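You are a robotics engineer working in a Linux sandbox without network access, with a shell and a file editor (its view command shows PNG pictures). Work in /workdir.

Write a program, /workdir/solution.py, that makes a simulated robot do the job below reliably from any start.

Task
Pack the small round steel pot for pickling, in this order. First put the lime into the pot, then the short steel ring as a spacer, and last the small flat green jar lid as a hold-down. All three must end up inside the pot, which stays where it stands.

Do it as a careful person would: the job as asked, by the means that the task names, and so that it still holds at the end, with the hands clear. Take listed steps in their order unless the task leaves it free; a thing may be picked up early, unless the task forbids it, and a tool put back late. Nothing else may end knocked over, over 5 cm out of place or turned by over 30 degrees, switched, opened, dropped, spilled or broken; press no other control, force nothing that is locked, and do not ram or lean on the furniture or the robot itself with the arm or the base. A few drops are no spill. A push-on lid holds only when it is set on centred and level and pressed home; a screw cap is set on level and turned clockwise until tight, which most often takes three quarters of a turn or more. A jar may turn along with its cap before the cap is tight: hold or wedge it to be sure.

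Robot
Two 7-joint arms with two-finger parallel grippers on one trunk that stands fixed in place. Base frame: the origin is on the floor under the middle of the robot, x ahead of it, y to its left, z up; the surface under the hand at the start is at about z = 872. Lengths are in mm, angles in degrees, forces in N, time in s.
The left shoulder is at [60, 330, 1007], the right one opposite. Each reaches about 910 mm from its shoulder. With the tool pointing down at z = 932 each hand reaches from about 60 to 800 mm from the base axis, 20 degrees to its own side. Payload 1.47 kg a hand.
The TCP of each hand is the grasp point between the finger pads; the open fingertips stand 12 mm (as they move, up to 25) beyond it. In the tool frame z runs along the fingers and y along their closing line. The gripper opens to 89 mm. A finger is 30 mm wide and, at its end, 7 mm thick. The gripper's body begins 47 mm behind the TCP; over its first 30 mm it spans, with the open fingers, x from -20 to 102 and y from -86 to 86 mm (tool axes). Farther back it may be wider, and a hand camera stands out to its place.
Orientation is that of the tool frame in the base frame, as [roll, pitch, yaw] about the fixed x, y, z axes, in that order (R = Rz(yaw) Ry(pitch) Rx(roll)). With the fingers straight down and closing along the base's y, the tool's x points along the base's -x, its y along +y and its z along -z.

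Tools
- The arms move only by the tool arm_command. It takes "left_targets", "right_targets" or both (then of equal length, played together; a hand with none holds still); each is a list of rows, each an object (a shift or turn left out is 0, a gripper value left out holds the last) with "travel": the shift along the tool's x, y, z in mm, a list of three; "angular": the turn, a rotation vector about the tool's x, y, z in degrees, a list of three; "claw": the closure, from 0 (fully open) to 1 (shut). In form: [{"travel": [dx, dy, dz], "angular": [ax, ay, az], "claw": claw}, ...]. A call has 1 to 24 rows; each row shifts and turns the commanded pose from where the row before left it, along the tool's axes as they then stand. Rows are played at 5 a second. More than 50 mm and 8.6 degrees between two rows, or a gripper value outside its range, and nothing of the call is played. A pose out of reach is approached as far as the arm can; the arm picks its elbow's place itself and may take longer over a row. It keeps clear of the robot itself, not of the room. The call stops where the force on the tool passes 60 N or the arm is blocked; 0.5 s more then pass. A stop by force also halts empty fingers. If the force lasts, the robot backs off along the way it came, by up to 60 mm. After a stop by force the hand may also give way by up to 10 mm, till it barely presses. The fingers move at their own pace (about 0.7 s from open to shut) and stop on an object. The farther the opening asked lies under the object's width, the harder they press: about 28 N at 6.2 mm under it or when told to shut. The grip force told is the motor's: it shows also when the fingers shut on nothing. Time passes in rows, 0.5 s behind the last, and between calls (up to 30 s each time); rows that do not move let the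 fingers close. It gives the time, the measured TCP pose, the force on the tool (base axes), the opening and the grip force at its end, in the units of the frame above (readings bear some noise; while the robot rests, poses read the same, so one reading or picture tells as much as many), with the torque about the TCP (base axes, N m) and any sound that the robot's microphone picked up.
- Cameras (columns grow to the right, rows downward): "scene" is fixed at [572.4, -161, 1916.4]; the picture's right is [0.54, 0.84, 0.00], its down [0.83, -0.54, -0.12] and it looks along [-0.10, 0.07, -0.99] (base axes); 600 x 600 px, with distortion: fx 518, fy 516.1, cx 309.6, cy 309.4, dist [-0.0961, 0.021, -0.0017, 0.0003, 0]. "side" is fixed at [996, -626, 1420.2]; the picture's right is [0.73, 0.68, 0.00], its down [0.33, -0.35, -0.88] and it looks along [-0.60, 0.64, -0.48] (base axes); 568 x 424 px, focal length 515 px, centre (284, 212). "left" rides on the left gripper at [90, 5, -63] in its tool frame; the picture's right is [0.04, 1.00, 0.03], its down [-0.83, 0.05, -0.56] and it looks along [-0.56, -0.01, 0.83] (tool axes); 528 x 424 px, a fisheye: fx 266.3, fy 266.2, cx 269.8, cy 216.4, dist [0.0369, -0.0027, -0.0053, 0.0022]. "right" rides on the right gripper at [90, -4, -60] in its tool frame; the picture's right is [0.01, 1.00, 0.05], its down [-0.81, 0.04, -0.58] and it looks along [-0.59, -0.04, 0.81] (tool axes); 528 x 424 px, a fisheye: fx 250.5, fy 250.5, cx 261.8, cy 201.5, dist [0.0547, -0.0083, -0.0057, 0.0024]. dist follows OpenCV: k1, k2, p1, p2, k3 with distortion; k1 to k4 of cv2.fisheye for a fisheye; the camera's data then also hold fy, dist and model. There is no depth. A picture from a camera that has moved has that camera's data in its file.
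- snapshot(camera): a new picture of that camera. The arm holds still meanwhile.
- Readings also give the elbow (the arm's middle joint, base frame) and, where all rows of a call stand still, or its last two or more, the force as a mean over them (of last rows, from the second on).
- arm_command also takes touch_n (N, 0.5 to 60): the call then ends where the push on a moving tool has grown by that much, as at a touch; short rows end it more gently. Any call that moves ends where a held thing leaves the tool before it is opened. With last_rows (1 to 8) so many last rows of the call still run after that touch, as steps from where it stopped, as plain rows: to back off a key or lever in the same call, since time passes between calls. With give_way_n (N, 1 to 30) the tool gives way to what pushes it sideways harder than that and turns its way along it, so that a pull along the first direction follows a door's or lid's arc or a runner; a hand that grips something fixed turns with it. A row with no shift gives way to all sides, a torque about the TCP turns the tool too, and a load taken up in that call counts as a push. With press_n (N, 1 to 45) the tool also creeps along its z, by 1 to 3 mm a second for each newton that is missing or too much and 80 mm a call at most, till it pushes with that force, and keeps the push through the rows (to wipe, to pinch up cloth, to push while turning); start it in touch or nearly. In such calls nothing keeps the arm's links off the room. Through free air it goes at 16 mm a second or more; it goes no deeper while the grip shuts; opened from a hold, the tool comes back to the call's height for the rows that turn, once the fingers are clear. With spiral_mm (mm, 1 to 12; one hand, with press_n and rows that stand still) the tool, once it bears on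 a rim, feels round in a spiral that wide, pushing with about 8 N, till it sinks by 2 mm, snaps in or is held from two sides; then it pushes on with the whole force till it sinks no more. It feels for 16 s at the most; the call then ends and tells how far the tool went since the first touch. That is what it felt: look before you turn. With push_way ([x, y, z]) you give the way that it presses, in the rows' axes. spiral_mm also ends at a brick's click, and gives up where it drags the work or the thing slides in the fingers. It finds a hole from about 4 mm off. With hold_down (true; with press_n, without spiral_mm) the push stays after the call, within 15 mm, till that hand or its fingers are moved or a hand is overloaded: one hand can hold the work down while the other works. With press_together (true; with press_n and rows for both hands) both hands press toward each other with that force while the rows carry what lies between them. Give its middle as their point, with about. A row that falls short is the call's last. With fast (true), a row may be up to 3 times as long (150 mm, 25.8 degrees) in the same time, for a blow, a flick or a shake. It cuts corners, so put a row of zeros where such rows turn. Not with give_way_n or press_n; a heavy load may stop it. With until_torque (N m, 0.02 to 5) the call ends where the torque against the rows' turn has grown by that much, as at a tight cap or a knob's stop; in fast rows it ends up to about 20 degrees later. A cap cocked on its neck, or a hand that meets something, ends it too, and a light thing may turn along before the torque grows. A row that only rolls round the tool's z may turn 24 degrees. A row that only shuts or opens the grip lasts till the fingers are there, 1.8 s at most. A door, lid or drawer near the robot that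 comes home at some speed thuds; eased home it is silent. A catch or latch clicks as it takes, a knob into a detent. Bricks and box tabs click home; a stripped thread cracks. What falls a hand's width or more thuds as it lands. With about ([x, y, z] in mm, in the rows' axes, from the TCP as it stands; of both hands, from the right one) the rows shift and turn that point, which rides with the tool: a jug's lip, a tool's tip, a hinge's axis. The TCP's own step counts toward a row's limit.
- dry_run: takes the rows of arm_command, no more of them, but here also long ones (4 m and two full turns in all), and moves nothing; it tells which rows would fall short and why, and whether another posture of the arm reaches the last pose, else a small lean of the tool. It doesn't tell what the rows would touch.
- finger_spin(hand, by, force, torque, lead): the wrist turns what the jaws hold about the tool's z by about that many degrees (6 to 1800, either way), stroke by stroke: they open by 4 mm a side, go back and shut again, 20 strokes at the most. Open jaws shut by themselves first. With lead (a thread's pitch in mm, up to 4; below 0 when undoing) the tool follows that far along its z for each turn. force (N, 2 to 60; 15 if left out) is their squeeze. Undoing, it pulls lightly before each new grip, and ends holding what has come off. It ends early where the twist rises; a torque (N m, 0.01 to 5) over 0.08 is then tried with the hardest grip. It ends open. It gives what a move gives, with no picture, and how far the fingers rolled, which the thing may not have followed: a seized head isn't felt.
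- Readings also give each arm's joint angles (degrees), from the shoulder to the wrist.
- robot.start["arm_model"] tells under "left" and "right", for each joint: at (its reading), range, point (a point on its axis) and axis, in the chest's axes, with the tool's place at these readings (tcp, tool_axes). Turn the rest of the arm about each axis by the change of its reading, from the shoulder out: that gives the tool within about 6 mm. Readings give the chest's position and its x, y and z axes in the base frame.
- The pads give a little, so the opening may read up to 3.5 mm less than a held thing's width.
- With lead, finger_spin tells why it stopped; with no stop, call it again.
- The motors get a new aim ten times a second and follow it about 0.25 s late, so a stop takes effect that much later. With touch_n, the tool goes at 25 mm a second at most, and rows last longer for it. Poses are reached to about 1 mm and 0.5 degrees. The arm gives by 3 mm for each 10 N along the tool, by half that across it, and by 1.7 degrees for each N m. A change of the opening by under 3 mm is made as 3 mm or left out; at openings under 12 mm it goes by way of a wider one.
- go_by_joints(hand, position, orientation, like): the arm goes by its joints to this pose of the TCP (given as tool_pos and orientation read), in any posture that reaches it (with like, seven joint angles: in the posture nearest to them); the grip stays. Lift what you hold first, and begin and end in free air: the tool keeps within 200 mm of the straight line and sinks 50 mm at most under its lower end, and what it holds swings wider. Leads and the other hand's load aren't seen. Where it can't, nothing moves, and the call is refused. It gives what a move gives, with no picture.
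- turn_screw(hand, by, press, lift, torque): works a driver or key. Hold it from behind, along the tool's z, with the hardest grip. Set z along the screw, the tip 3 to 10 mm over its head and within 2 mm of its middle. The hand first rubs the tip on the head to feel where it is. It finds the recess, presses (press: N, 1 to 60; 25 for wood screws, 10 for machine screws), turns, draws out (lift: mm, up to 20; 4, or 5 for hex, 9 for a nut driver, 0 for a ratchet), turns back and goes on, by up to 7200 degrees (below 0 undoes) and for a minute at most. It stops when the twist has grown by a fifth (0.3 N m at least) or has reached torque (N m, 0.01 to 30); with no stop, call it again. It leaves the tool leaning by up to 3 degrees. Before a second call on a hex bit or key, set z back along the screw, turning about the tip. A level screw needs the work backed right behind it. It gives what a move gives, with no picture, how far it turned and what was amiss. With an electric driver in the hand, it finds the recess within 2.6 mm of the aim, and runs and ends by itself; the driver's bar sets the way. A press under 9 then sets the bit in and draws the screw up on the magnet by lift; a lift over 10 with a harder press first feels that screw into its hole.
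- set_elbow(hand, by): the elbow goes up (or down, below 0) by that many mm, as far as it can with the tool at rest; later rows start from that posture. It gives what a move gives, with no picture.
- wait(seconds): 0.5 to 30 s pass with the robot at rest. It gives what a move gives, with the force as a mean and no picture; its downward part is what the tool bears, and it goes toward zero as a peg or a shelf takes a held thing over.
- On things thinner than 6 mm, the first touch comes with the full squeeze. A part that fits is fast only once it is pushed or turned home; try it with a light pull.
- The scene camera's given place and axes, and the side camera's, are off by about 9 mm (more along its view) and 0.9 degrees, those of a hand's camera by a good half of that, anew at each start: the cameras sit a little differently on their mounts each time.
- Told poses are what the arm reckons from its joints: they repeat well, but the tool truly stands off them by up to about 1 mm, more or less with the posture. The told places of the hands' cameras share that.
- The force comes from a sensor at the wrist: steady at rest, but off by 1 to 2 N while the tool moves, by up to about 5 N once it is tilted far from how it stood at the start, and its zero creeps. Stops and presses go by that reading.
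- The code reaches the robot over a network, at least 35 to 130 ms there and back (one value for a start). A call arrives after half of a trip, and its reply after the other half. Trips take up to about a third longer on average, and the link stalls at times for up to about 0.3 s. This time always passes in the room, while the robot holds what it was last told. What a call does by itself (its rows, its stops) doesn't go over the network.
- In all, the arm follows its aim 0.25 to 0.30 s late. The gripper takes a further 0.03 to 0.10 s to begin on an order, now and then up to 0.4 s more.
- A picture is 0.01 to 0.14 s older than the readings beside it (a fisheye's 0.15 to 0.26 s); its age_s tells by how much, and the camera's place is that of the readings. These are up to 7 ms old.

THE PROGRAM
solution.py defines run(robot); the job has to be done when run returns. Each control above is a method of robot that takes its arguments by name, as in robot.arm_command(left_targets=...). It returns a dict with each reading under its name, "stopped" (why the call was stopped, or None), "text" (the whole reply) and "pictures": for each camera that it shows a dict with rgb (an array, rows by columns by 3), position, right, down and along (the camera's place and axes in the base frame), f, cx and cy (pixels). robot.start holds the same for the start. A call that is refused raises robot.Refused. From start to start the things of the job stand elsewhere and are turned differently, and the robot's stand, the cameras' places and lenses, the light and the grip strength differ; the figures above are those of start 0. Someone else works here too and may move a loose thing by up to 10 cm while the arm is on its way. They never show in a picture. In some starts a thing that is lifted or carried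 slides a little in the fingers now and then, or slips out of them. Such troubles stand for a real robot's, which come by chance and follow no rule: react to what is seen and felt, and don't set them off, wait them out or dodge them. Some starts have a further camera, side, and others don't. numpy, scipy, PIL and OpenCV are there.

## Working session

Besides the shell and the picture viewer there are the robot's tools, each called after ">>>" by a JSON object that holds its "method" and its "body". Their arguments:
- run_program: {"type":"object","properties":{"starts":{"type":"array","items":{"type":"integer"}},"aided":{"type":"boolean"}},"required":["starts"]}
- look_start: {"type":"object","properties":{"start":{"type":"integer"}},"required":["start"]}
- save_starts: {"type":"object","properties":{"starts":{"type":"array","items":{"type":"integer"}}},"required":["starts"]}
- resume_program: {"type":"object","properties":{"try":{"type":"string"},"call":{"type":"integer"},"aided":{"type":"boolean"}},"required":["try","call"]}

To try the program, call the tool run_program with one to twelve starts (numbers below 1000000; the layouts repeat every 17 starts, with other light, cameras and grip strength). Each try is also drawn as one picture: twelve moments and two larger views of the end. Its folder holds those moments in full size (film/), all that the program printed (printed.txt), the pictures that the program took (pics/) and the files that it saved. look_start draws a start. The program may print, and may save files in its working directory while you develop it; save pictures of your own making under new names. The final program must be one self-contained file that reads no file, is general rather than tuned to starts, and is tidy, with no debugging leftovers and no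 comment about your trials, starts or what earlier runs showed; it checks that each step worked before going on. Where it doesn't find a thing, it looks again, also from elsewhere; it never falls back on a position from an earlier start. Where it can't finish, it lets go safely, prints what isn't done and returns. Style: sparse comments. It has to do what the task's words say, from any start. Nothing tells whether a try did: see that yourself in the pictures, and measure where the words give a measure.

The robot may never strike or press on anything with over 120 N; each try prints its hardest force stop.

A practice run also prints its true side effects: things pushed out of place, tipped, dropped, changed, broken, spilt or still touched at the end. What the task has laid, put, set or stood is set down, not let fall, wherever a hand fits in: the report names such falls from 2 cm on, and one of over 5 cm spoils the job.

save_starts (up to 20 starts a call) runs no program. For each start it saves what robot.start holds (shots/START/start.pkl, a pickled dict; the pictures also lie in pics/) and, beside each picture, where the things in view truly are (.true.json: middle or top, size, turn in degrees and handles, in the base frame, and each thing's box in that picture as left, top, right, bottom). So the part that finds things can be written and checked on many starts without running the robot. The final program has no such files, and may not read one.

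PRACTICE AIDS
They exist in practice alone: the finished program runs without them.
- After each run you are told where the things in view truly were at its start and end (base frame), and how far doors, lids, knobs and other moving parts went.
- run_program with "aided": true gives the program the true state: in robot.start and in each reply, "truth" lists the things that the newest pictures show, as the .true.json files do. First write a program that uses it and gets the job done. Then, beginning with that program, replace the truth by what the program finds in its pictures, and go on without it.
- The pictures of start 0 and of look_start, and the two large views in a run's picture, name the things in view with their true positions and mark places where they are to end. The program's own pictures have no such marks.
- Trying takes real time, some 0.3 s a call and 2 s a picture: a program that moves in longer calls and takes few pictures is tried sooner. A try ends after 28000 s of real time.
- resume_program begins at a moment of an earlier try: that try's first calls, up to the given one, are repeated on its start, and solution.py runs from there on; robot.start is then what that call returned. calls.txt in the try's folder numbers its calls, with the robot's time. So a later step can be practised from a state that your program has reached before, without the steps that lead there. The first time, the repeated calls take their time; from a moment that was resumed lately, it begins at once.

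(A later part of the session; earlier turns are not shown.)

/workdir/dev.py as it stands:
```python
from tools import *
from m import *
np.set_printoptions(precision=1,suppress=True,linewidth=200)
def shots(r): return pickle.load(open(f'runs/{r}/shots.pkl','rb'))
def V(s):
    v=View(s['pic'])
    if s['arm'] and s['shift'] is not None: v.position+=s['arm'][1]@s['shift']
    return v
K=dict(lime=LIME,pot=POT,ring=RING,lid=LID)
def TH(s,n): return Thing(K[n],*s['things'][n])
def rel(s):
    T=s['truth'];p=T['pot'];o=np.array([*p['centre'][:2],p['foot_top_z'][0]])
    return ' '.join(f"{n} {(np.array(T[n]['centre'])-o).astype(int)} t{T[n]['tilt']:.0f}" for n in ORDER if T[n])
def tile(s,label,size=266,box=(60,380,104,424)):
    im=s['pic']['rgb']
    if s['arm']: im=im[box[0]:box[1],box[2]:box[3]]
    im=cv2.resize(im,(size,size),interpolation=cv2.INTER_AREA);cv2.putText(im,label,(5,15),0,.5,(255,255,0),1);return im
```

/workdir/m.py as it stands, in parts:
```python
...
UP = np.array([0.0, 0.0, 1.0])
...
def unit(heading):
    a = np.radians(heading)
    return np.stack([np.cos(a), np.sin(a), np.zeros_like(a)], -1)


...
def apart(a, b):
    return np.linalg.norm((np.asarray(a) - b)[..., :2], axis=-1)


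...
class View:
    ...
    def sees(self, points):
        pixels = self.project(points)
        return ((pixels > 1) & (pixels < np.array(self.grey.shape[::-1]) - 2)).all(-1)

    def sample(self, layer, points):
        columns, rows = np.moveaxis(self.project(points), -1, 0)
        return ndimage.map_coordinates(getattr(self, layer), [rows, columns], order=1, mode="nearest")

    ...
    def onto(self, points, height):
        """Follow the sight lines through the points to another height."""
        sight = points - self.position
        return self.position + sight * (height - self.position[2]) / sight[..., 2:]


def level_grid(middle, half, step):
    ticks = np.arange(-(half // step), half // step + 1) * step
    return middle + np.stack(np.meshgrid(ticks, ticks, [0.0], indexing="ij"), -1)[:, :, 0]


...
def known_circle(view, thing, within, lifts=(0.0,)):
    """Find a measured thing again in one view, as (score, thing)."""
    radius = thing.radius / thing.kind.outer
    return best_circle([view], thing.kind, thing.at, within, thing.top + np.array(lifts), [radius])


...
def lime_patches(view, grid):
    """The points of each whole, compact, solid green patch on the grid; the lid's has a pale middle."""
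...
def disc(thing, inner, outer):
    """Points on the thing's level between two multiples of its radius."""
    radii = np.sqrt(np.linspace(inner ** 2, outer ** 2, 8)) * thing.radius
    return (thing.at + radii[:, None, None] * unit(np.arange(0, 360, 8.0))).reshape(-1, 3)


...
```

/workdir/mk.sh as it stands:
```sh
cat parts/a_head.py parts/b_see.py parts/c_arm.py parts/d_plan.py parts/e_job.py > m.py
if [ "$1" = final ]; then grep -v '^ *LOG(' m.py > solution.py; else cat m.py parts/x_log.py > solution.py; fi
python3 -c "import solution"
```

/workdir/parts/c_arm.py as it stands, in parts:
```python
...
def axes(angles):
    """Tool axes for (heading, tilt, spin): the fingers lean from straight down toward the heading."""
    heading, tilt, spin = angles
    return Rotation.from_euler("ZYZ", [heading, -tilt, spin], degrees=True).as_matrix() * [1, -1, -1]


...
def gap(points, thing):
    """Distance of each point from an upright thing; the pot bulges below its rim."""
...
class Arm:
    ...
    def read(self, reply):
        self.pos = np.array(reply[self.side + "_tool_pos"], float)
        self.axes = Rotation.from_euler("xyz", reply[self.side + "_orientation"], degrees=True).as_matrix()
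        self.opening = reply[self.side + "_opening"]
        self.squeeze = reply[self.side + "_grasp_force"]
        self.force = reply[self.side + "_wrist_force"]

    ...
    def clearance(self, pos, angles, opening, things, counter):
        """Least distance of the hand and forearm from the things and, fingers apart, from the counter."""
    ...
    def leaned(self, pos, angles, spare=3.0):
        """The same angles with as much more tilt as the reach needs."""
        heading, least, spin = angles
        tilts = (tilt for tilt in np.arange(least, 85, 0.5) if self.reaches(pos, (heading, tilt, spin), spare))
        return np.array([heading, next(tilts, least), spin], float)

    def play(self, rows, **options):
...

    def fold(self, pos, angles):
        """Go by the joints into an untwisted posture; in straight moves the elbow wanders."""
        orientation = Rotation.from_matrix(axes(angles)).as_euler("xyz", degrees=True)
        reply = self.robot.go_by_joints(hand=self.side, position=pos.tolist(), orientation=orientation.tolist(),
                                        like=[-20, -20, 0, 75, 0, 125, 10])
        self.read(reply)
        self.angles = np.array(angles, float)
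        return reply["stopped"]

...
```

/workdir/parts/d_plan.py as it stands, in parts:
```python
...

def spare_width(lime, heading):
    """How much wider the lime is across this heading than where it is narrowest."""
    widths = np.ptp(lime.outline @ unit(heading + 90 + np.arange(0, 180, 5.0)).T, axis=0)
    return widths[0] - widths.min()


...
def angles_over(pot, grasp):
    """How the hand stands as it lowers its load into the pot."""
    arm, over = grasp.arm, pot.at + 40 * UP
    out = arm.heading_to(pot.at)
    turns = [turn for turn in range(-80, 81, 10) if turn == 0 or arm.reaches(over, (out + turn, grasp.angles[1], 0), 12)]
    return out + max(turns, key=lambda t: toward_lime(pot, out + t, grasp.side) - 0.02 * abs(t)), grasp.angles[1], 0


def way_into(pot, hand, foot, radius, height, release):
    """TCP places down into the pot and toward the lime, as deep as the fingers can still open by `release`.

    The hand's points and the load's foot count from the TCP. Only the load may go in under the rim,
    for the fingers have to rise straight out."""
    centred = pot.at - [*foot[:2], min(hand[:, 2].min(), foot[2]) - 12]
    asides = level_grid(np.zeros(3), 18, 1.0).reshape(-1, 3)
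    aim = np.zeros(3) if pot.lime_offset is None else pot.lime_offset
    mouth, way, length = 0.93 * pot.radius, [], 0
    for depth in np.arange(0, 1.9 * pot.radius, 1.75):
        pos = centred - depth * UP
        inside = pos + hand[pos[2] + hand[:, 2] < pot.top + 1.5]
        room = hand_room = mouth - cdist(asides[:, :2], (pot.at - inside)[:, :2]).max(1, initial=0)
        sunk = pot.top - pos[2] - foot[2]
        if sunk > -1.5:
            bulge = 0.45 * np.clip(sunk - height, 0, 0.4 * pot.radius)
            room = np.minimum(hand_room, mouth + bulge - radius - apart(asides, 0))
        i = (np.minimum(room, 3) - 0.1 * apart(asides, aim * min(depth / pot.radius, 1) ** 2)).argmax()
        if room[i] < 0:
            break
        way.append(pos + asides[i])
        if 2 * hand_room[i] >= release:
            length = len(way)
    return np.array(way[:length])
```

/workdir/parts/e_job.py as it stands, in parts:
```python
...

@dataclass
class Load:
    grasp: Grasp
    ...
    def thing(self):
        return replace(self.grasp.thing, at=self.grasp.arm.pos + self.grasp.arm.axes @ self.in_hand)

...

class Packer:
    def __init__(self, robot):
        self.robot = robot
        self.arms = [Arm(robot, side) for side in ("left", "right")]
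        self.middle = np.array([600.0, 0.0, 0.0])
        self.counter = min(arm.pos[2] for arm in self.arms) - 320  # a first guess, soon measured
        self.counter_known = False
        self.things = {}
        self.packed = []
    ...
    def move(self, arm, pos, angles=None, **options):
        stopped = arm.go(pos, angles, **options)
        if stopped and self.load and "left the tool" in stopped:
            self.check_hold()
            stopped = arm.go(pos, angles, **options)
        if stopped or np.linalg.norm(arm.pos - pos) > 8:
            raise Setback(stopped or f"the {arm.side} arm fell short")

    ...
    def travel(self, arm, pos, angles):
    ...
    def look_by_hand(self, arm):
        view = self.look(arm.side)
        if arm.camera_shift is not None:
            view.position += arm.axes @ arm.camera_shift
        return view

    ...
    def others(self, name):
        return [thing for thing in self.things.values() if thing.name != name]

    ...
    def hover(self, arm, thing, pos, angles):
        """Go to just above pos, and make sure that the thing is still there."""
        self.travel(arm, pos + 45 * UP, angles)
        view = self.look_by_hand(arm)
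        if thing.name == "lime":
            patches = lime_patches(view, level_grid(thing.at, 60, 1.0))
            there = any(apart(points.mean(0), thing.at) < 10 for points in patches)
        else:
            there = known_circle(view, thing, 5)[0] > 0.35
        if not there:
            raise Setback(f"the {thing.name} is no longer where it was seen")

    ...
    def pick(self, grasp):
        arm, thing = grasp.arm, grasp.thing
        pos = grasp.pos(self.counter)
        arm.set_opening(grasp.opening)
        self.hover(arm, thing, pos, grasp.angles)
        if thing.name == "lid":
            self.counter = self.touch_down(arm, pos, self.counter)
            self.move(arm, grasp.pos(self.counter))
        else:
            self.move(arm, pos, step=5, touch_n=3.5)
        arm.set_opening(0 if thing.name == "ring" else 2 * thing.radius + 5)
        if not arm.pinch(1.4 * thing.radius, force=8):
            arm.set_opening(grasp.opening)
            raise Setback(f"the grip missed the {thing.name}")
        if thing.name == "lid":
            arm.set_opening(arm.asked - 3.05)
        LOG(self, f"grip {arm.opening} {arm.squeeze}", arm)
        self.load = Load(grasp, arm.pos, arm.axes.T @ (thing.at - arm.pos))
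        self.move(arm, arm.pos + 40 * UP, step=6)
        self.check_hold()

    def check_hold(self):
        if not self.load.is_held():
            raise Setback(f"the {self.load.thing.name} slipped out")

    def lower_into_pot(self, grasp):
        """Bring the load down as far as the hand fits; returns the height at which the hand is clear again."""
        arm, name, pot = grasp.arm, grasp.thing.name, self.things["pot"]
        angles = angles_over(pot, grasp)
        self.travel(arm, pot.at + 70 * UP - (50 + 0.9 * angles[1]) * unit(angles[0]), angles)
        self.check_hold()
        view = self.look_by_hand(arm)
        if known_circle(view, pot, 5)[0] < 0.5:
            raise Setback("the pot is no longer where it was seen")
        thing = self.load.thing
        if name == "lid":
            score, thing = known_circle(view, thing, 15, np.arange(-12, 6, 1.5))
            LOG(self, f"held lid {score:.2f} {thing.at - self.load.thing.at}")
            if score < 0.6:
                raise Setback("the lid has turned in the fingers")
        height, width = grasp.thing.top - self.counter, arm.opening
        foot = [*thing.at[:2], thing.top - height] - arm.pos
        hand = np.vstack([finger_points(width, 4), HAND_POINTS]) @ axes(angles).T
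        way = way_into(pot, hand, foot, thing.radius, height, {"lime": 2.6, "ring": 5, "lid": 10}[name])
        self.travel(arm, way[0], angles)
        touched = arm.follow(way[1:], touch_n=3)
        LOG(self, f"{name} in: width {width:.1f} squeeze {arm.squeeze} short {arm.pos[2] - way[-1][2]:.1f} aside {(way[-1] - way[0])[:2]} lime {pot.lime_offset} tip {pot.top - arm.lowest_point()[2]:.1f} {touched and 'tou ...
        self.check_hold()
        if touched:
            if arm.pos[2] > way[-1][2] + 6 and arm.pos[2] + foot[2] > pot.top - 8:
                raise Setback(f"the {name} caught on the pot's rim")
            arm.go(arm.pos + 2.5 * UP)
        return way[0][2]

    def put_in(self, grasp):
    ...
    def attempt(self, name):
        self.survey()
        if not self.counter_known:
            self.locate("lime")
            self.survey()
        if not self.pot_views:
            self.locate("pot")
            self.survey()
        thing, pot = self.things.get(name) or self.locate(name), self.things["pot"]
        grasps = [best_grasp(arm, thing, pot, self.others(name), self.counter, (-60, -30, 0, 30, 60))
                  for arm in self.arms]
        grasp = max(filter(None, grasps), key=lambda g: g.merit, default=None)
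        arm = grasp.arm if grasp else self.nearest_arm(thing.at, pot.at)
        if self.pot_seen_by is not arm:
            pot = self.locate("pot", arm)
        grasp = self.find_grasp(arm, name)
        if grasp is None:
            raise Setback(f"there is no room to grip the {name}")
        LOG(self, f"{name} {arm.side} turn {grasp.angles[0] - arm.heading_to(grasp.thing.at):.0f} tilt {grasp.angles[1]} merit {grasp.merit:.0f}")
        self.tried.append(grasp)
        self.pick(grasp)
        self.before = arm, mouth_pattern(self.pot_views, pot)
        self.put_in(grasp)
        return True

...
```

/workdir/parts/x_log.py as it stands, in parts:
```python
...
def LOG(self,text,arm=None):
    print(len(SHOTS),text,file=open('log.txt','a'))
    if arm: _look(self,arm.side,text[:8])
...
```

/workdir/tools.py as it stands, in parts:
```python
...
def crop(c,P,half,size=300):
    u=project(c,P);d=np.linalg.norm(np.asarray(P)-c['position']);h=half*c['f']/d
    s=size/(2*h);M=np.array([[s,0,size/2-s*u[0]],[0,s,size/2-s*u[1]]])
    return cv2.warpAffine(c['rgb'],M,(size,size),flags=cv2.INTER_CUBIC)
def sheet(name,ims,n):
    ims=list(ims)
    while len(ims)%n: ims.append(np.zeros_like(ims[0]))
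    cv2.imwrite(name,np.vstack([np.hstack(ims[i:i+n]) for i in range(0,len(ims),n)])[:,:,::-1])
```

View /workdir/runs/038_start159/film.png

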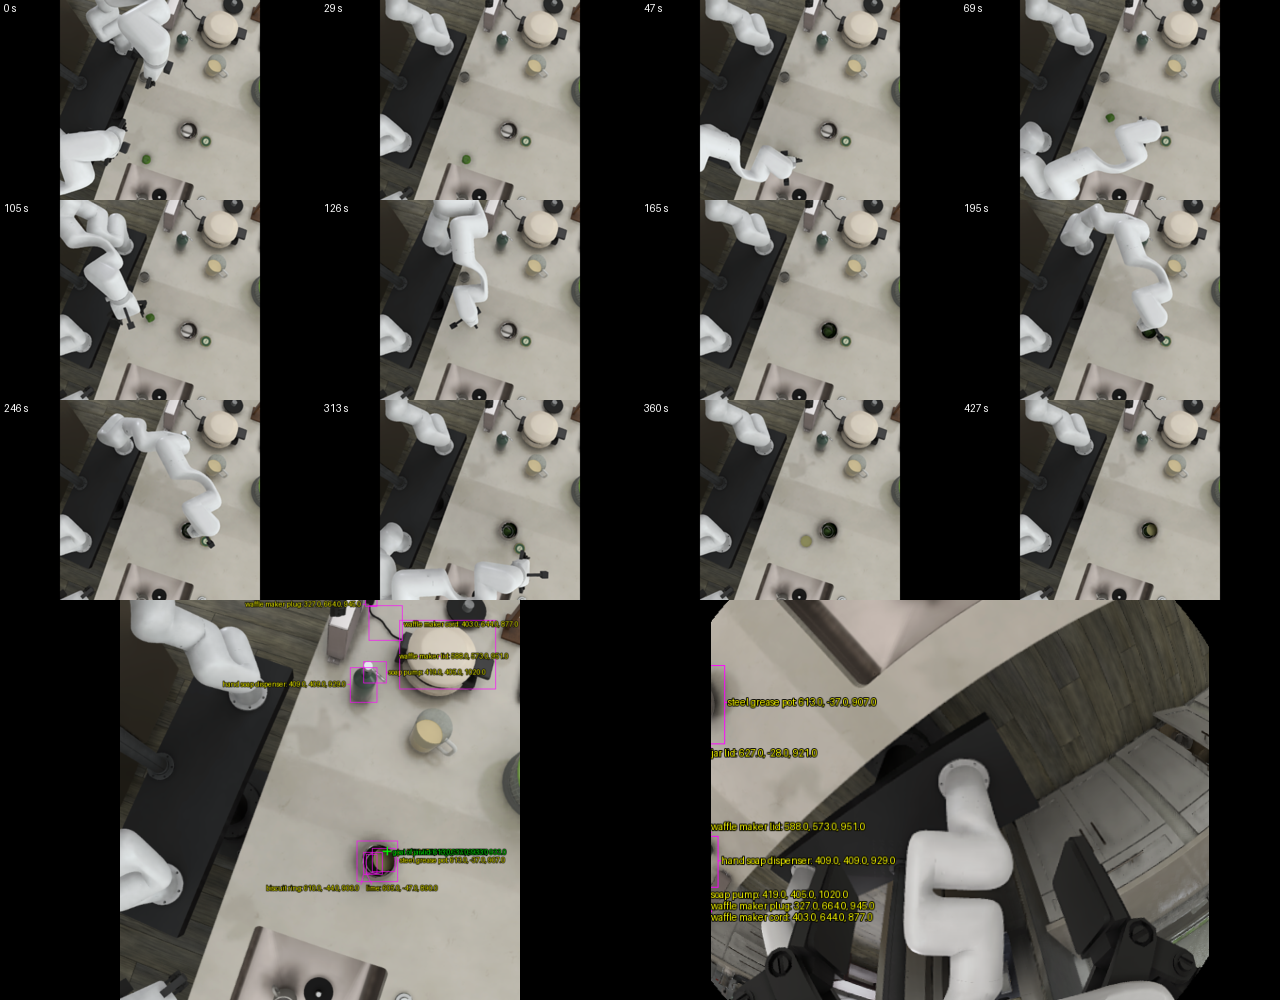

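>>> {"method": "run_program", "body": {"starts": [153,171,173,175,177,179], "aided": true}}

```text
start 153: the program ran to its end; ended at 413 s after 241 calls; force stops 0; side effects: none; picture: runs/039_start153/film.png
truly, at the start (base frame, mm): lime middle [365.0, -243.0, 892.0], turned -124.0 degrees; steel grease pot middle [614.0, -190.0, 914.0], turned -153.0 degrees; biscuit ring middle [698.0, 124.0, 887.0], turned 166.0 degrees; jar lid middle [782.0, -72.0, 878.0], turned 75.0 degrees; soap pump middle [431.0, 401.0, 1029.0], slid to -0.0 (shut 0.0, open 15.0); hand soap dispenser middle [420.0, 404.0, 937.0], turned 92.0 degrees
truly, at the end (base frame, mm): lime middle [616.0, -196.0, 896.0], turned -70.0 degrees; steel grease pot middle [614.0, -190.0, 914.0], turned -153.0 degrees; biscuit ring middle [353.0, 335.0, 899.0], turned -58.0 degrees; jar lid middle [782.0, -72.0, 878.0], turned 75.0 degrees; soap pump middle [431.0, 401.0, 1029.0], slid to -0.0 (shut 0.0, open 15.0); hand soap dispenser middle [420.0, 404.0, 937.0], turned 92.0 degrees; waffle maker plug middle [353.0, 642.0, 953.0], turned 93.0 degrees; waffle maker cord middle [429.0, 622.0, 884.0]; waffle maker lid middle [616.0, 550.0, 959.0], turned to -0.0 degrees (shut 0.0, open 100.0)
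truly, parts that move: soap pump slides from 0 (shut) to 15 (open) mm: -0 at the start, -0 to -0 on the way, -0 at the end; waffle maker lid turns from 0 (shut) to 100 (open) degrees: -0 at the start, -0 to -0 on the way, -0 at the end; disposal button slides from 0 (shut) to 5 (open) mm: -0 at the start, -0 to -0 on the way, -0 at the end; salad spinner crank turns from 0 (shut) to 360 (open) degrees: 0 at the start, 0 to 0 on the way, 0 at the end; salad spinner basket turns from 0 (shut) to 360 (open) degrees: -0 at the start, -0 to -0 on the way, -0 at the end; kitchen tap spout turns from -75 (shut) to 12 (open) degrees: 0 at the start, 0 to 0 on the way, 0 at the end; tap temperature dial turns from 0 (shut) to 80 (open) degrees: 0 at the start, 0 to 0 on the way, 0 at the end; tap lever turns from 0 (shut) to 48 (open) degrees: -0 at the start, -0 to -0 on the way, -0 at the end
drop lime 216
Setback: the lime slipped out
drop ring 55
Setback: the ring slipped out
Setback: the ring was not found
Setback: the ring was not found
Setback: the ring was not found
Setback: the ring was not found
Setback: the ring was not found
Not in the pot: ring, lid

start 171: the program ran to its end; ended at 470 s after 262 calls; force stops 0; side effects: biscuit ring on the floor; picture: runs/039_start171/film.png
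truly, at the start (base frame, mm): lime middle [466.0, -14.0, 892.0], turned 165.0 degrees; steel grease pot middle [711.0, -115.0, 914.0], turned 161.0 degrees; biscuit ring middle [422.0, 127.0, 887.0], turned -173.0 degrees; jar lid middle [819.0, -118.0, 877.0], turned 90.0 degrees; soap pump middle [551.0, 383.0, 1030.0], slid to -0.0 (shut 0.0, open 15.0); hand soap dispenser middle [547.0, 393.0, 937.0], turned 43.0 degrees
truly, at the end (base frame, mm): lime middle [714.0, -127.0, 896.0], turned 33.0 degrees; steel grease pot middle [710.0, -115.0, 914.0], turned 162.0 degrees; jar lid middle [819.0, -118.0, 877.0], turned 90.0 degrees; soap pump middle [551.0, 383.0, 1030.0], slid to -0.0 (shut 0.0, open 15.0); hand soap dispenser middle [547.0, 393.0, 937.0], turned 43.0 degrees; waffle maker plug middle [516.0, 672.0, 954.0], turned 84.0 degrees
truly, parts that move: soap pump slides from 0 (shut) to 15 (open) mm: -0 at the start, -0 to -0 on the way, -0 at the end; dishwasher program dial turns from 0 (shut) to 240 (open) degrees: 0 at the start, 0 to 0 on the way, 0 at the end; disposal button slides from 0 (shut) to 5 (open) mm: -0 at the start, -0 to -0 on the way, -0 at the end; kitchen tap spout turns from -75 (shut) to 12 (open) degrees: 0 at the start, 0 to 0 on the way, 0 at the end; tap lever turns from 0 (shut) to 48 (open) degrees: -0 at the start, -0 to -0 on the way, -0 at the end; tap temperature dial turns from 0 (shut) to 80 (open) degrees: 0 at the start, 0 to 0 on the way, 0 at the end
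drop lime 101
Setback: the lime slipped out
drop ring 239
Setback: the ring slipped out
Setback: the ring was not found
Setback: the ring was not found
Setback: the ring was not found
Setback: the ring was not found
Setback: the ring was not found
Not in the pot: ring, lid

start 173: the program ran to its end; ended at 226 s after 124 calls; force stops 0; side effects: none; picture: runs/039_start173/film.png
truly, at the start (base frame, mm): lime middle [580.0, 32.0, 881.0], turned -51.0 degrees; steel grease pot middle [608.0, -97.0, 903.0], turned 90.0 degrees; biscuit ring middle [478.0, 167.0, 876.0], turned -176.0 degrees; jar lid middle [780.0, -37.0, 867.0], turned 75.0 degrees; soap pump middle [427.0, 481.0, 1016.0], slid to -0.0 (shut 0.0, open 15.0); hand soap dispenser middle [419.0, 487.0, 925.0], turned 76.0 degrees
truly, at the end (base frame, mm): lime middle [615.0, -26.0, 882.0], turned -68.0 degrees; steel grease pot middle [608.0, -98.0, 903.0], turned 90.0 degrees; biscuit ring middle [478.0, 167.0, 876.0], turned -176.0 degrees; jar lid middle [780.0, -37.0, 867.0], turned 75.0 degrees; soap pump middle [427.0, 481.0, 1016.0], slid to -0.0 (shut 0.0, open 15.0); hand soap dispenser middle [419.0, 487.0, 925.0], turned 76.0 degrees; waffle maker plug middle [376.0, 692.0, 941.0], turned 91.0 degrees
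truly, parts that move: soap pump slides from 0 (shut) to 15 (open) mm: -0 at the start, -0 to -0 on the way, -0 at the end; salad spinner crank turns from 0 (shut) to 360 (open) degrees: 0 at the start, 0 to 0 on the way, 0 at the end; disposal button slides from 0 (shut) to 5 (open) mm: -0 at the start, -0 to -0 on the way, -0 at the end
drop lime 61
Setback: the lime slipped out
Setback: the lime is no longer where it was seen
Setback: the lime is no longer where it was seen
Setback: the lime is no longer where it was seen
Setback: the lime is no longer where it was seen
Setback: the lime is no longer where it was seen
Not in the pot: lime, ring, lid

start 175: the program ran to its end; ended at 242 s after 142 calls; force stops 0; side effects: lime on the floor; picture: runs/039_start175/film.png
truly, at the start (base frame, mm): lime middle [385.0, -123.0, 906.0], turned 146.0 degrees; steel grease pot middle [574.0, -69.0, 928.0], turned 129.0 degrees; biscuit ring middle [430.0, 57.0, 900.0], turned 90.0 degrees; jar lid middle [800.0, -109.0, 891.0], turned 105.0 degrees; soap pump middle [415.0, 364.0, 1046.0], slid to -0.0 (shut 0.0, open 16.0); hand soap dispenser middle [406.0, 358.0, 951.0], turned 141.0 degrees
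truly, at the end (base frame, mm): steel grease pot middle [574.0, -69.0, 928.0], turned 129.0 degrees; biscuit ring middle [430.0, 57.0, 900.0], turned 90.0 degrees; jar lid middle [800.0, -109.0, 891.0], turned 105.0 degrees; soap pump middle [415.0, 364.0, 1046.0], slid to -0.0 (shut 0.0, open 16.0); hand soap dispenser middle [406.0, 358.0, 951.0], turned 141.0 degrees; waffle maker plug middle [325.0, 618.0, 968.0], turned 96.0 degrees; waffle maker cord middle [404.0, 603.0, 898.0]; waffle maker lid middle [600.0, 541.0, 975.0], turned to -0.0 degrees (shut 0.0, open 100.0)
truly, parts that move: soap pump slides from 0 (shut) to 16 (open) mm: -0 at the start, -0 to -0 on the way, -0 at the end; waffle maker lid turns from 0 (shut) to 100 (open) degrees: -0 at the start, -0 to -0 on the way, -0 at the end; disposal button slides from 0 (shut) to 5 (open) mm: -0 at the start, -0 to -0 on the way, -0 at the end
drop lime 168
Setback: the lime slipped out
Setback: the lime was not found
Setback: the lime was not found
Setback: the lime was not found
Setback: the lime was not found
Setback: the lime was not found
Not in the pot: lime, ring, lid

start 177: the program ran to its end; ended at 249 s after 142 calls; force stops 0; side effects: lime on the floor; picture: runs/039_start177/film.png
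truly, at the start (base frame, mm): lime middle [584.0, -299.0, 999.0], turned 94.0 degrees; steel grease pot middle [608.0, -67.0, 1024.0], turned -36.0 degrees; biscuit ring middle [481.0, 119.0, 993.0], turned 135.0 degrees; jar lid middle [924.0, -149.0, 983.0], turned 93.0 degrees; dishwasher program dial middle [409.0, 42.0, 856.0], turned to 0.0 degrees (shut 0.0, open 240.0); dishwasher start button middle [398.0, -258.0, 849.0], slid to -0.0 (shut 0.0, open 2.0)
truly, at the end (base frame, mm): lime middle [259.0, 76.0, 15.0], turned 53.0 degrees; steel grease pot middle [608.0, -67.0, 1024.0], turned -36.0 degrees; biscuit ring middle [481.0, 119.0, 993.0], turned 135.0 degrees; jar lid middle [924.0, -149.0, 983.0], turned 93.0 degrees; soap pump middle [610.0, 406.0, 1155.0], slid to -0.0 (shut 0.0, open 17.0); hand soap dispenser middle [598.0, 405.0, 1050.0], turned 113.0 degrees
truly, parts that move: dishwasher program dial turns from 0 (shut) to 240 (open) degrees: 0 at the start, 0 to 0 on the way, 0 at the end; dishwasher start button slides from 0 (shut) to 2 (open) mm: -0 at the start, -0 to -0 on the way, -0 at the end; soap pump slides from 0 (shut) to 17 (open) mm: -0 at the start, -0 to -0 on the way, -0 at the end; disposal button slides from 0 (shut) to 5 (open) mm: -0 at the start, -0 to -0 on the way, -0 at the end
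drop lime 141
Setback: the lime slipped out
Setback: the lime was not found
Setback: the lime was not found
Setback: the lime was not found
Setback: the lime was not found
Setback: the lime was not found
Not in the pot: lime, ring, lid

start 179: the program ran to its end; ended at 362 s after 210 calls; force stops 0; side effects: none; picture: runs/039_start179/film.png
truly, at the start (base frame, mm): lime middle [454.0, -314.0, 992.0], turned -137.0 degrees; steel grease pot middle [799.0, -66.0, 1016.0], turned 71.0 degrees; biscuit ring middle [685.0, -18.0, 985.0], turned 178.0 degrees; jar lid middle [936.0, -243.0, 975.0], turned 92.0 degrees; soap pump middle [632.0, 232.0, 1146.0], slid to -0.0 (shut 0.0, open 17.0); hand soap dispenser middle [620.0, 235.0, 1041.0], turned 97.0 degrees
truly, at the end (base frame, mm): lime middle [793.0, -76.0, 999.0], turned -51.0 degrees; steel grease pot middle [799.0, -66.0, 1016.0], turned 71.0 degrees; biscuit ring middle [553.0, -84.0, 1000.0], turned -57.0 degrees; jar lid middle [936.0, -243.0, 975.0], turned 92.0 degrees; waffle maker plug middle [454.0, 555.0, 1060.0], turned 94.0 degrees; soap pump middle [632.0, 232.0, 1146.0], slid to -0.0 (shut 0.0, open 17.0)
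truly, parts that move: soap pump slides from 0 (shut) to 17 (open) mm: -0 at the start, -0 to -0 on the way, -0 at the end; dishwasher program dial turns from 0 (shut) to 240 (open) degrees: 0 at the start, 0 to 0 on the way, 0 at the end; disposal button slides from 0 (shut) to 5 (open) mm: -0 at the start, -0 to -0 on the way, -0 at the end; waffle maker lid turns from 0 (shut) to 100 (open) degrees: -0 at the start, -0 to -0 on the way, -0 at the end
drop lime 247
Setback: the lime slipped out
drop ring 76
Setback: the ring slipped out
Setback: the ring was not found
Setback: the ring was not found
Setback: the ring was not found
Setback: the ring was not found
Setback: the ring was not found
Not in the pot: ring, lid
```

```bash
cd /workdir && cat > t30.py <<'E'
from dev import *
S=shots('039_start173');ims=[]
for i,s in enumerate(S):
    if s['tag'] in('0 hover',) and i>10: ims.append(tile(s,f'{i}',200))
ims=ims[:3]+[tile(s,'insp',200) for s in S if s['tag']=='0 inspect lime'][-2:]+[crop([s for s in S if s['cam']=='scene'][-1]['pic'],[615,-26,882.],120,200)]
for r in ('039_start153','039_start179'):
    S=shots(r);P=np.array(S[-1]['truth']['ring']['centre']);print(S[-1]['truth']['ring'])
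    L=[s for s in S[-14:] if V(s).sees(P)][-6:]
    ims+=[crop(s['pic'],P,80,200) for s in L]+[np.zeros((200,200,3),np.uint8)]*(6-len(L))
sheet('v/a.png',ims,6)
E
python3 t30.py; cat runs/039_start173/log.txt; grep -l "slipped" runs/0[0-3]*/printed.txt
```

```text
{'name': 'biscuit ring', 'centre': [353.0, 335.0, 899.0], 'size': [57.0, 54.0, 29.0], 'yaw': -58.0, 'tilt': 90, 'foot_top_z': [864.0, 935.0]}
{'name': 'biscuit ring', 'centre': [553.0, -84.0, 1000.0], 'size': [64.0, 61.0, 32.0], 'yaw': -57.0, 'tilt': 90, 'foot_top_z': [960.0, 1040.0]}
9 lime right turn 80 tilt 0 merit 15
10 grip 46.0 9.6
18 lime left turn -65 tilt 4 merit 7
24 lime right turn 60 tilt 0 merit 3
30 lime left turn -75 tilt 4 merit 3
36 lime right turn 50 tilt 0 merit 4
42 lime left turn -55 tilt 4 merit 0
runs/030_start123/printed.txt
runs/034_start125/printed.txt
runs/034_start160/printed.txt
runs/037_start153/printed.txt
runs/037_start155/printed.txt
runs/037_start159/printed.txt
runs/037_start163/printed.txt
runs/037_start166/printed.txt
runs/037_start168/printed.txt
runs/039_start153/printed.txt
runs/039_start171/printed.txt
runs/039_start173/printed.txt
runs/039_start175/printed.txt
runs/039_start177/printed.txt
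runs/039_start179/printed.txt
```

View /workdir/v/a.png

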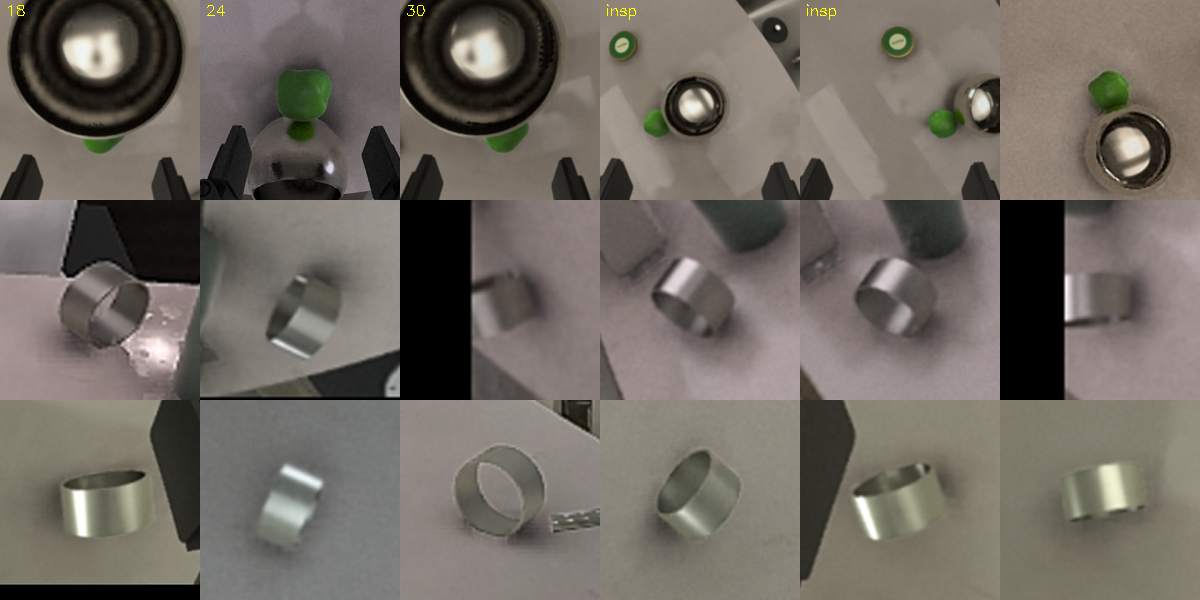

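```bash
cd /workdir && for r in 030_start123 034_start125 034_start160; do echo $r; cat runs/$r/printed.txt; grep -B3 -A1 "left the" runs/$r/arm.txt | sed 's/ e \[.*\] \([0-9.]* [0-9.]*\)/ \1/' | cut -c1-110; done
```

```text
030_start123
Setback: the lid is no longer where it was seen
Setback: the lid slipped out
192 r [ 596 -137  893] 60.0 20.2 
194 r [ 596 -136  933] 60.0 19.7 
196 r [ 596 -137 1025] 59.6 19.7 
197 r [ 551 -182 1024] 52.8 0.0 row 5 (right hand): the held thing left the tool; the commanded pose 
198 r [ 551 -183 1025] 50.0 0.0 
034_start125
Setback: the ring slipped out
115 r [ 304  142 1016] 7.9 24.2 
120 r [ 583  -79 1016] 7.6 23.9 
122 r [ 630  -50 1016] 7.6 23.8 
123 r [629 -48 995] 0.0 19.5 row 7 (right hand): the held thing left the tool; the commanded pose 
125 r [ 629  -49 1017] 0.0 19.5 
034_start160
Setback: the lid slipped out
176 r [ 918 -152 1001] 68.8 17.0 
177 r [ 918 -152 1001] 68.8 16.9 
179 r [ 918 -151 1041] 68.8 17.6 
182 r [ 918 -151 1139] 63.9 0.0 row 7 (right hand): the held thing left the tool; the commanded pose 
182 r [ 918 -151 1139] 60.8 0.1 
```

```bash
cd /workdir && cp -r parts parts_bak_039 && cat > ed.py <<'E'
def sub(f,pairs):
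    s=open(f).read()
    for a,b in pairs:
        assert s.count(a)==1,(f,a,s.count(a))
        s=s.replace(a,b)
    open(f,'w').write(s)
def between(f,a,b,new):
    s=open(f).read();i=s.index(a);j=s.index(b,i)
    open(f,'w').write(s[:i]+new+s[j:])
E
python3 - <<'E'
from ed import *
between('parts/c_arm.py','    def go(','    def fold(','''    def trace(self, places, turns, settle=False, **options):
        """Move through the poses; returns why the move stopped early, or None."""
        rows, at, turn = [], self.pos, self.axes
        for to, angles in zip(places, turns):
            swing = Rotation.from_matrix(turn.T @ axes(self.leaned(to, angles))).as_rotvec(degrees=True)
            parts = int(max(np.linalg.norm(swing) / 8.4, np.linalg.norm(to - at) / 37)) + 1
            for _ in range(parts):
                rows.append({"travel": (turn.T @ (to - at) / parts).tolist(), "angular": (swing / parts).tolist()})
                turn = turn @ Rotation.from_rotvec(swing / parts, degrees=True).as_matrix()
            at = to
        stopped = self.play(rows + [{"travel": [0, 0, 0]}] * (2 if settle else 0), **options)
        reached = np.linalg.norm(places - self.pos, axis=1).argmin() if stopped else -1
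        self.angles = self.leaned(self.pos, turns[reached])
        return stopped

    def go(self, pos, angles=None, step=36.0, **options):
        swing = np.zeros(3) if angles is None else angles - self.angles
        count = int(np.ceil(max(np.linalg.norm(pos - self.pos) / step, abs(swing).sum() / 7, 1)))
        shares = np.arange(1, count + 1) / count
        if step > 10 and count > 1:
            shares = np.sort(np.append(shares, [0.3 / count, 1 - 0.3 / count]))
        return self.trace(self.pos + np.outer(shares, pos - self.pos), self.angles + np.outer(shares, swing), **options)

''')
s=open('parts/e_job.py').read();i=s.index('@dataclass\nclass Load');j=s.index('class Packer')
load=s[i:j];open('parts/e_job.py','w').write(s[:i]+s[j:])
sub('parts/d_plan.py',[('def spare_width',load+'def spare_width'),('def way_into(','''def way_over(load, end, angles, others, counter, bare):
    """Places and angles that carry the load to `end` no higher than need be, so that it can't fall far."""
    arm = load.grasp.arm
    count = int(max(apart(arm.pos, end) / 15, abs(angles - arm.angles).sum() / 6)) + 2
    places = np.linspace(arm.pos, [*end[:2], arm.pos[2]], count)
    turns = np.linspace(arm.angles, angles, count)
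    underside = (disc(load.grasp.thing, 0, 1) * [1, 1, 0] + counter * UP - load.taken_at) @ arm.axes
    room = min(0.8 * bare.room(arm.pos)[0], 50)

    def is_free(pos, turn):
        return (bare.room(pos)[0] >= room and arm.clearance(pos, turn, arm.opening, others, counter) > 20
                and all(gap(pos + underside @ axes(turn).T, thing).min() > 20 for thing in others))

    for pos, turn in zip(places, turns):
        while pos[2] < end[2] - 5 and not is_free(pos, turn):
            pos[2] += 10
    places[-1] = end
    places[:, 2] = (places[:, 2] - 20 * abs(np.arange(count) - np.arange(count)[:, None])).max(1)
    return places, turns


def way_into(''')])
sub('parts/e_job.py',[("arm.pos + 40 * UP, step=6","arm.pos + 25 * UP, step=5"),
('''    def lower_into_pot(self, grasp):
''','''    def carry(self, grasp):
        arm, pot, load = grasp.arm, self.things["pot"], self.load
        angles = angles_over(pot, grasp)
        end = pot.at - axes(angles) @ load.in_hand + (grasp.thing.at[2] - self.counter + 25) * UP
        way = way_over(load, end, angles, self.others(grasp.thing.name), self.counter, self.bare)
        LOG(self, f"carry {(way[0][:, 2] - load.taken_at[2]).astype(int).tolist()}")
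        stopped = arm.trace(*way, settle=True)
        self.check_hold()
        if stopped or np.linalg.norm(arm.pos - end) > 8:
            self.travel(arm, end, angles)

    def lower_into_pot(self, grasp):
'''),
('''        angles = angles_over(pot, grasp)
        self.travel(arm, pot.at + 70 * UP - (50 + 0.9 * angles[1]) * unit(angles[0]), angles)
        self.check_hold()
        view = self.look_by_hand(arm)
        if known_circle(view, pot, 5)[0] < 0.5:
''','''        view = self.look_by_hand(arm)
        LOG(self, f"pot score {known_circle(view, pot, 5)[0]:.2f}")
        if known_circle(view, pot, 5)[0] < 0.25:
'''),
("HAND_POINTS]) @ axes(angles).T\n        way = way_into","HAND_POINTS]) @ axes(arm.angles).T\n        way = way_into"),
("        self.travel(arm, way[0], angles)\n","        self.move(arm, way[0], step=5, settle=True, touch_n=5)\n"),
("        self.put_in(grasp)\n","        self.carry(grasp)\n        self.put_in(grasp)\n"),
('''        if thing.name == "lime":
            patches = lime_patches(view, level_grid(thing.at, 60, 1.0))
            there = any(apart(points.mean(0), thing.at) < 10 for points in patches)
        else:
            there = known_circle(view, thing, 5)[0] > 0.35
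''','''        points, pot = disc(thing, 0.5, 0.8), self.things["pot"]
        hidden = np.any([gap(view.onto(points, pot.top - below), pot) < 2 for below in range(1, 60, 8)], 0)
        if thing.name == "lime":
            there = np.mean(hidden | (view.sample("green", points) > 0.12)) > 0.8
        else:
            there = known_circle(view, thing, 5)[0] > 0.35 - hidden.mean()
''')])
E
sh mk.sh; cat > t32.py <<'E'
from dev import *
import glob
from multiprocessing import Pool
def one(r):
    o=[]
    for i,s in enumerate(shots(r)):
        if s['tag']=='0 hover':
            v=V(s);t=TH(s,'lime');pot=TH(s,'pot');q=[]
            for d in (0,15,25):
              w=[]
              for h in range(0,360,90):
                p=disc(t,.5,.8)+d*unit(h);hid=np.any([gap(v.onto(p,pot.top-b),pot)<2 for b in range(1,60,8)],0)
                w.append(np.mean(hid|(v.sample('green',p)>.12)))
              q.append(max(w))
            o.append((r,q))
    return o
if __name__=='__main__':
    R={r[14:-10]:r[5:-10] for r in sorted(glob.glob('runs/*/shots.pkl')) if r[5:8]>='017'}
    A=sum(Pool().map(one,R.values()),[]);X=np.array([a[1] for a in A]);np.set_printoptions(precision=2);print(len(X),np.percentile(X,[0,5,50,95,100],axis=0).T)
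E
python3 t32.py
```

```text
73 [[0.94 0.98 1.   1.   1.  ]
 [0.67 0.68 0.79 0.95 1.  ]
 [0.42 0.44 0.5  0.95 1.  ]]
```

```bash
cd /workdir && sed -i 's/> 0.12)) > 0.8$/> 0.12)) > 0.85/' parts/e_job.py && sh mk.sh && grep -n "0.12))" solution.py
```

```text
890:            there = np.mean(hidden | (view.sample("green", points) > 0.12)) > 0.85
```

>>> {"method": "run_program", "body": {"starts": [171,173,177,179,184], "aided": true}}

```text
start 171: the program ran to its end; ended at 235 s after 128 calls; force stops 0; side effects: none; picture: runs/040_start171/film.png
truly, at the start (base frame, mm): lime middle [466.0, -14.0, 892.0], turned 165.0 degrees; steel grease pot middle [711.0, -115.0, 914.0], turned 161.0 degrees; biscuit ring middle [422.0, 127.0, 887.0], turned -173.0 degrees; jar lid middle [819.0, -118.0, 877.0], turned 90.0 degrees; soap pump middle [551.0, 383.0, 1030.0], slid to -0.0 (shut 0.0, open 15.0); hand soap dispenser middle [547.0, 393.0, 937.0], turned 43.0 degrees
truly, at the end (base frame, mm): lime middle [705.0, -118.0, 896.0], turned 147.0 degrees; steel grease pot middle [709.0, -115.0, 914.0], turned 161.0 degrees; biscuit ring middle [699.0, -112.0, 907.0], turned 143.0 degrees; jar lid middle [698.0, -98.0, 922.0], turned 88.0 degrees; soap pump middle [551.0, 383.0, 1030.0], slid to -0.0 (shut 0.0, open 15.0); hand soap dispenser middle [547.0, 393.0, 937.0], turned 43.0 degrees; waffle maker plug middle [516.0, 672.0, 954.0], turned 84.0 degrees
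truly, parts that move: soap pump slides from 0 (shut) to 15 (open) mm: -0 at the start, -0 to -0 on the way, -0 at the end; dishwasher program dial turns from 0 (shut) to 240 (open) degrees: 0 at the start, 0 to 0 on the way, 0 at the end; disposal button slides from 0 (shut) to 5 (open) mm: -0 at the start, -0 to -0 on the way, -0 at the end; salad spinner crank turns from 0 (shut) to 360 (open) degrees: -0 at the start, -0 to -0 on the way, -0 at the end; salad spinner basket turns from 0 (shut) to 360 (open) degrees: -0 at the start, -0 to -0 on the way, -0 at the end
Setback: the fingers did not touch down where expected

start 173: the program ran to its end; ended at 191 s after 110 calls; force stops 0; side effects: none; picture: runs/040_start173/film.png
truly, at the start (base frame, mm): lime middle [580.0, 32.0, 881.0], turned -51.0 degrees; steel grease pot middle [608.0, -97.0, 903.0], turned 90.0 degrees; biscuit ring middle [478.0, 167.0, 876.0], turned -176.0 degrees; jar lid middle [780.0, -37.0, 867.0], turned 75.0 degrees; soap pump middle [427.0, 481.0, 1016.0], slid to -0.0 (shut 0.0, open 15.0); hand soap dispenser middle [419.0, 487.0, 925.0], turned 76.0 degrees
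truly, at the end (base frame, mm): lime middle [613.0, -102.0, 886.0], turned -149.0 degrees; steel grease pot middle [609.0, -98.0, 903.0], turned 90.0 degrees; biscuit ring middle [614.0, -100.0, 882.0], turned 130.0 degrees; jar lid middle [598.0, -83.0, 904.0], turned 66.0 degrees; soap pump middle [427.0, 481.0, 1016.0], slid to -0.0 (shut 0.0, open 15.0); hand soap dispenser middle [419.0, 487.0, 925.0], turned 76.0 degrees; waffle maker plug middle [376.0, 692.0, 941.0], turned 91.0 degrees
truly, parts that move: soap pump slides from 0 (shut) to 15 (open) mm: -0 at the start, -0 to -0 on the way, -0 at the end; salad spinner crank turns from 0 (shut) to 360 (open) degrees: 0 at the start, 0 to 0 on the way, 0 at the end; disposal button slides from 0 (shut) to 5 (open) mm: -0 at the start, -0 to -0 on the way, -0 at the end; cutlery cabinet upper drawer slides from 0 (shut) to 421 (open) mm: 56.6 at the start, 56.6 to 56.6 on the way, 56.6 at the end; waffle maker lid turns from 0 (shut) to 100 (open) degrees: -0 at the start, -0 to -0 on the way, -0 at the end

start 177: the program ran to its end; ended at 198 s after 113 calls; force stops 0; side effects: none; picture: runs/040_start177/film.png
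truly, at the start (base frame, mm): lime middle [584.0, -299.0, 999.0], turned 94.0 degrees; steel grease pot middle [608.0, -67.0, 1024.0], turned -36.0 degrees; biscuit ring middle [481.0, 119.0, 993.0], turned 135.0 degrees; jar lid middle [924.0, -149.0, 983.0], turned 93.0 degrees; dishwasher program dial middle [409.0, 42.0, 856.0], turned to 0.0 degrees (shut 0.0, open 240.0); dishwasher start button middle [398.0, -258.0, 849.0], slid to -0.0 (shut 0.0, open 2.0)
truly, at the end (base frame, mm): lime middle [611.0, -65.0, 1004.0], turned -173.0 degrees; steel grease pot middle [608.0, -67.0, 1024.0], turned -37.0 degrees; biscuit ring middle [611.0, -72.0, 1022.0], turned 116.0 degrees; jar lid middle [610.0, -87.0, 1040.0], turned 101.0 degrees; soap pump middle [610.0, 406.0, 1155.0], slid to -0.0 (shut 0.0, open 17.0); hand soap dispenser middle [598.0, 405.0, 1050.0], turned 113.0 degrees
truly, parts that move: dishwasher program dial turns from 0 (shut) to 240 (open) degrees: 0 at the start, 0 to 0 on the way, 0 at the end; dishwasher start button slides from 0 (shut) to 2 (open) mm: -0 at the start, -0 to -0 on the way, -0 at the end; soap pump slides from 0 (shut) to 17 (open) mm: -0 at the start, -0 to -0 on the way, -0 at the end; disposal button slides from 0 (shut) to 5 (open) mm: -0 at the start, -0 to -0 on the way, -0 at the end

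start 179: the program ran to its end; ended at 189 s after 111 calls; force stops 0; side effects: none; picture: runs/040_start179/film.png
truly, at the start (base frame, mm): lime middle [454.0, -314.0, 992.0], turned -137.0 degrees; steel grease pot middle [799.0, -66.0, 1016.0], turned 71.0 degrees; biscuit ring middle [685.0, -18.0, 985.0], turned 178.0 degrees; jar lid middle [936.0, -243.0, 975.0], turned 92.0 degrees; soap pump middle [632.0, 232.0, 1146.0], slid to -0.0 (shut 0.0, open 17.0); hand soap dispenser middle [620.0, 235.0, 1041.0], turned 97.0 degrees
truly, at the end (base frame, mm): lime middle [805.0, -81.0, 998.0], turned -174.0 degrees; steel grease pot middle [799.0, -66.0, 1016.0], turned 71.0 degrees; biscuit ring middle [801.0, -67.0, 1009.0], turned -179.0 degrees; jar lid middle [793.0, -33.0, 1029.0], turned -125.0 degrees; waffle maker plug middle [454.0, 555.0, 1060.0], turned 94.0 degrees; soap pump middle [632.0, 232.0, 1146.0], slid to -0.0 (shut 0.0, open 17.0); waffle maker cord middle [540.0, 534.0, 982.0]
truly, parts that move: soap pump slides from 0 (shut) to 17 (open) mm: -0 at the start, -0 to -0 on the way, -0 at the end; dishwasher program dial turns from 0 (shut) to 240 (open) degrees: 0 at the start, 0 to 0 on the way, 0 at the end; disposal button slides from 0 (shut) to 5 (open) mm: -0 at the start, -0 to -0 on the way, -0 at the end

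start 184: the program ran to its end; ended at 242 s after 133 calls; force stops 0; side effects: none; picture: runs/040_start184/film.png
truly, at the start (base frame, mm): lime middle [693.0, -484.0, 1006.0], turned 137.0 degrees; steel grease pot middle [798.0, -335.0, 1031.0], turned 16.0 degrees; biscuit ring middle [859.0, -221.0, 1000.0], turned -172.0 degrees; jar lid middle [931.0, -300.0, 989.0], turned 90.0 degrees; dishwasher power button middle [436.0, -33.0, 858.0], slid to -0.0 (shut 0.0, open 2.0); dishwasher program dial middle [422.0, -94.0, 864.0], turned to 0.0 degrees (shut 0.0, open 240.0)
truly, at the end (base frame, mm): lime middle [801.0, -339.0, 1010.0], turned 169.0 degrees; steel grease pot middle [794.0, -332.0, 1031.0], turned 15.0 degrees; biscuit ring middle [798.0, -339.0, 1028.0], turned -153.0 degrees; jar lid middle [789.0, -333.0, 1049.0], turned 80.0 degrees; soap pump middle [644.0, 324.0, 1159.0], slid to -0.0 (shut 0.0, open 17.0); waffle maker plug middle [569.0, 573.0, 1074.0], turned 85.0 degrees; hand soap dispenser middle [632.0, 322.0, 1056.0], turned 119.0 degrees
truly, parts that move: dishwasher power button slides from 0 (shut) to 2 (open) mm: -0 at the start, -0 to -0 on the way, -0 at the end; dishwasher program dial turns from 0 (shut) to 240 (open) degrees: 0 at the start, 0 to 0 on the way, 0 at the end; soap pump slides from 0 (shut) to 17 (open) mm: -0 at the start, -0 to -0 on the way, -0 at the end; disposal button slides from 0 (shut) to 5 (open) mm: -0 at the start, -0 to -0 on the way, -0 at the end
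```

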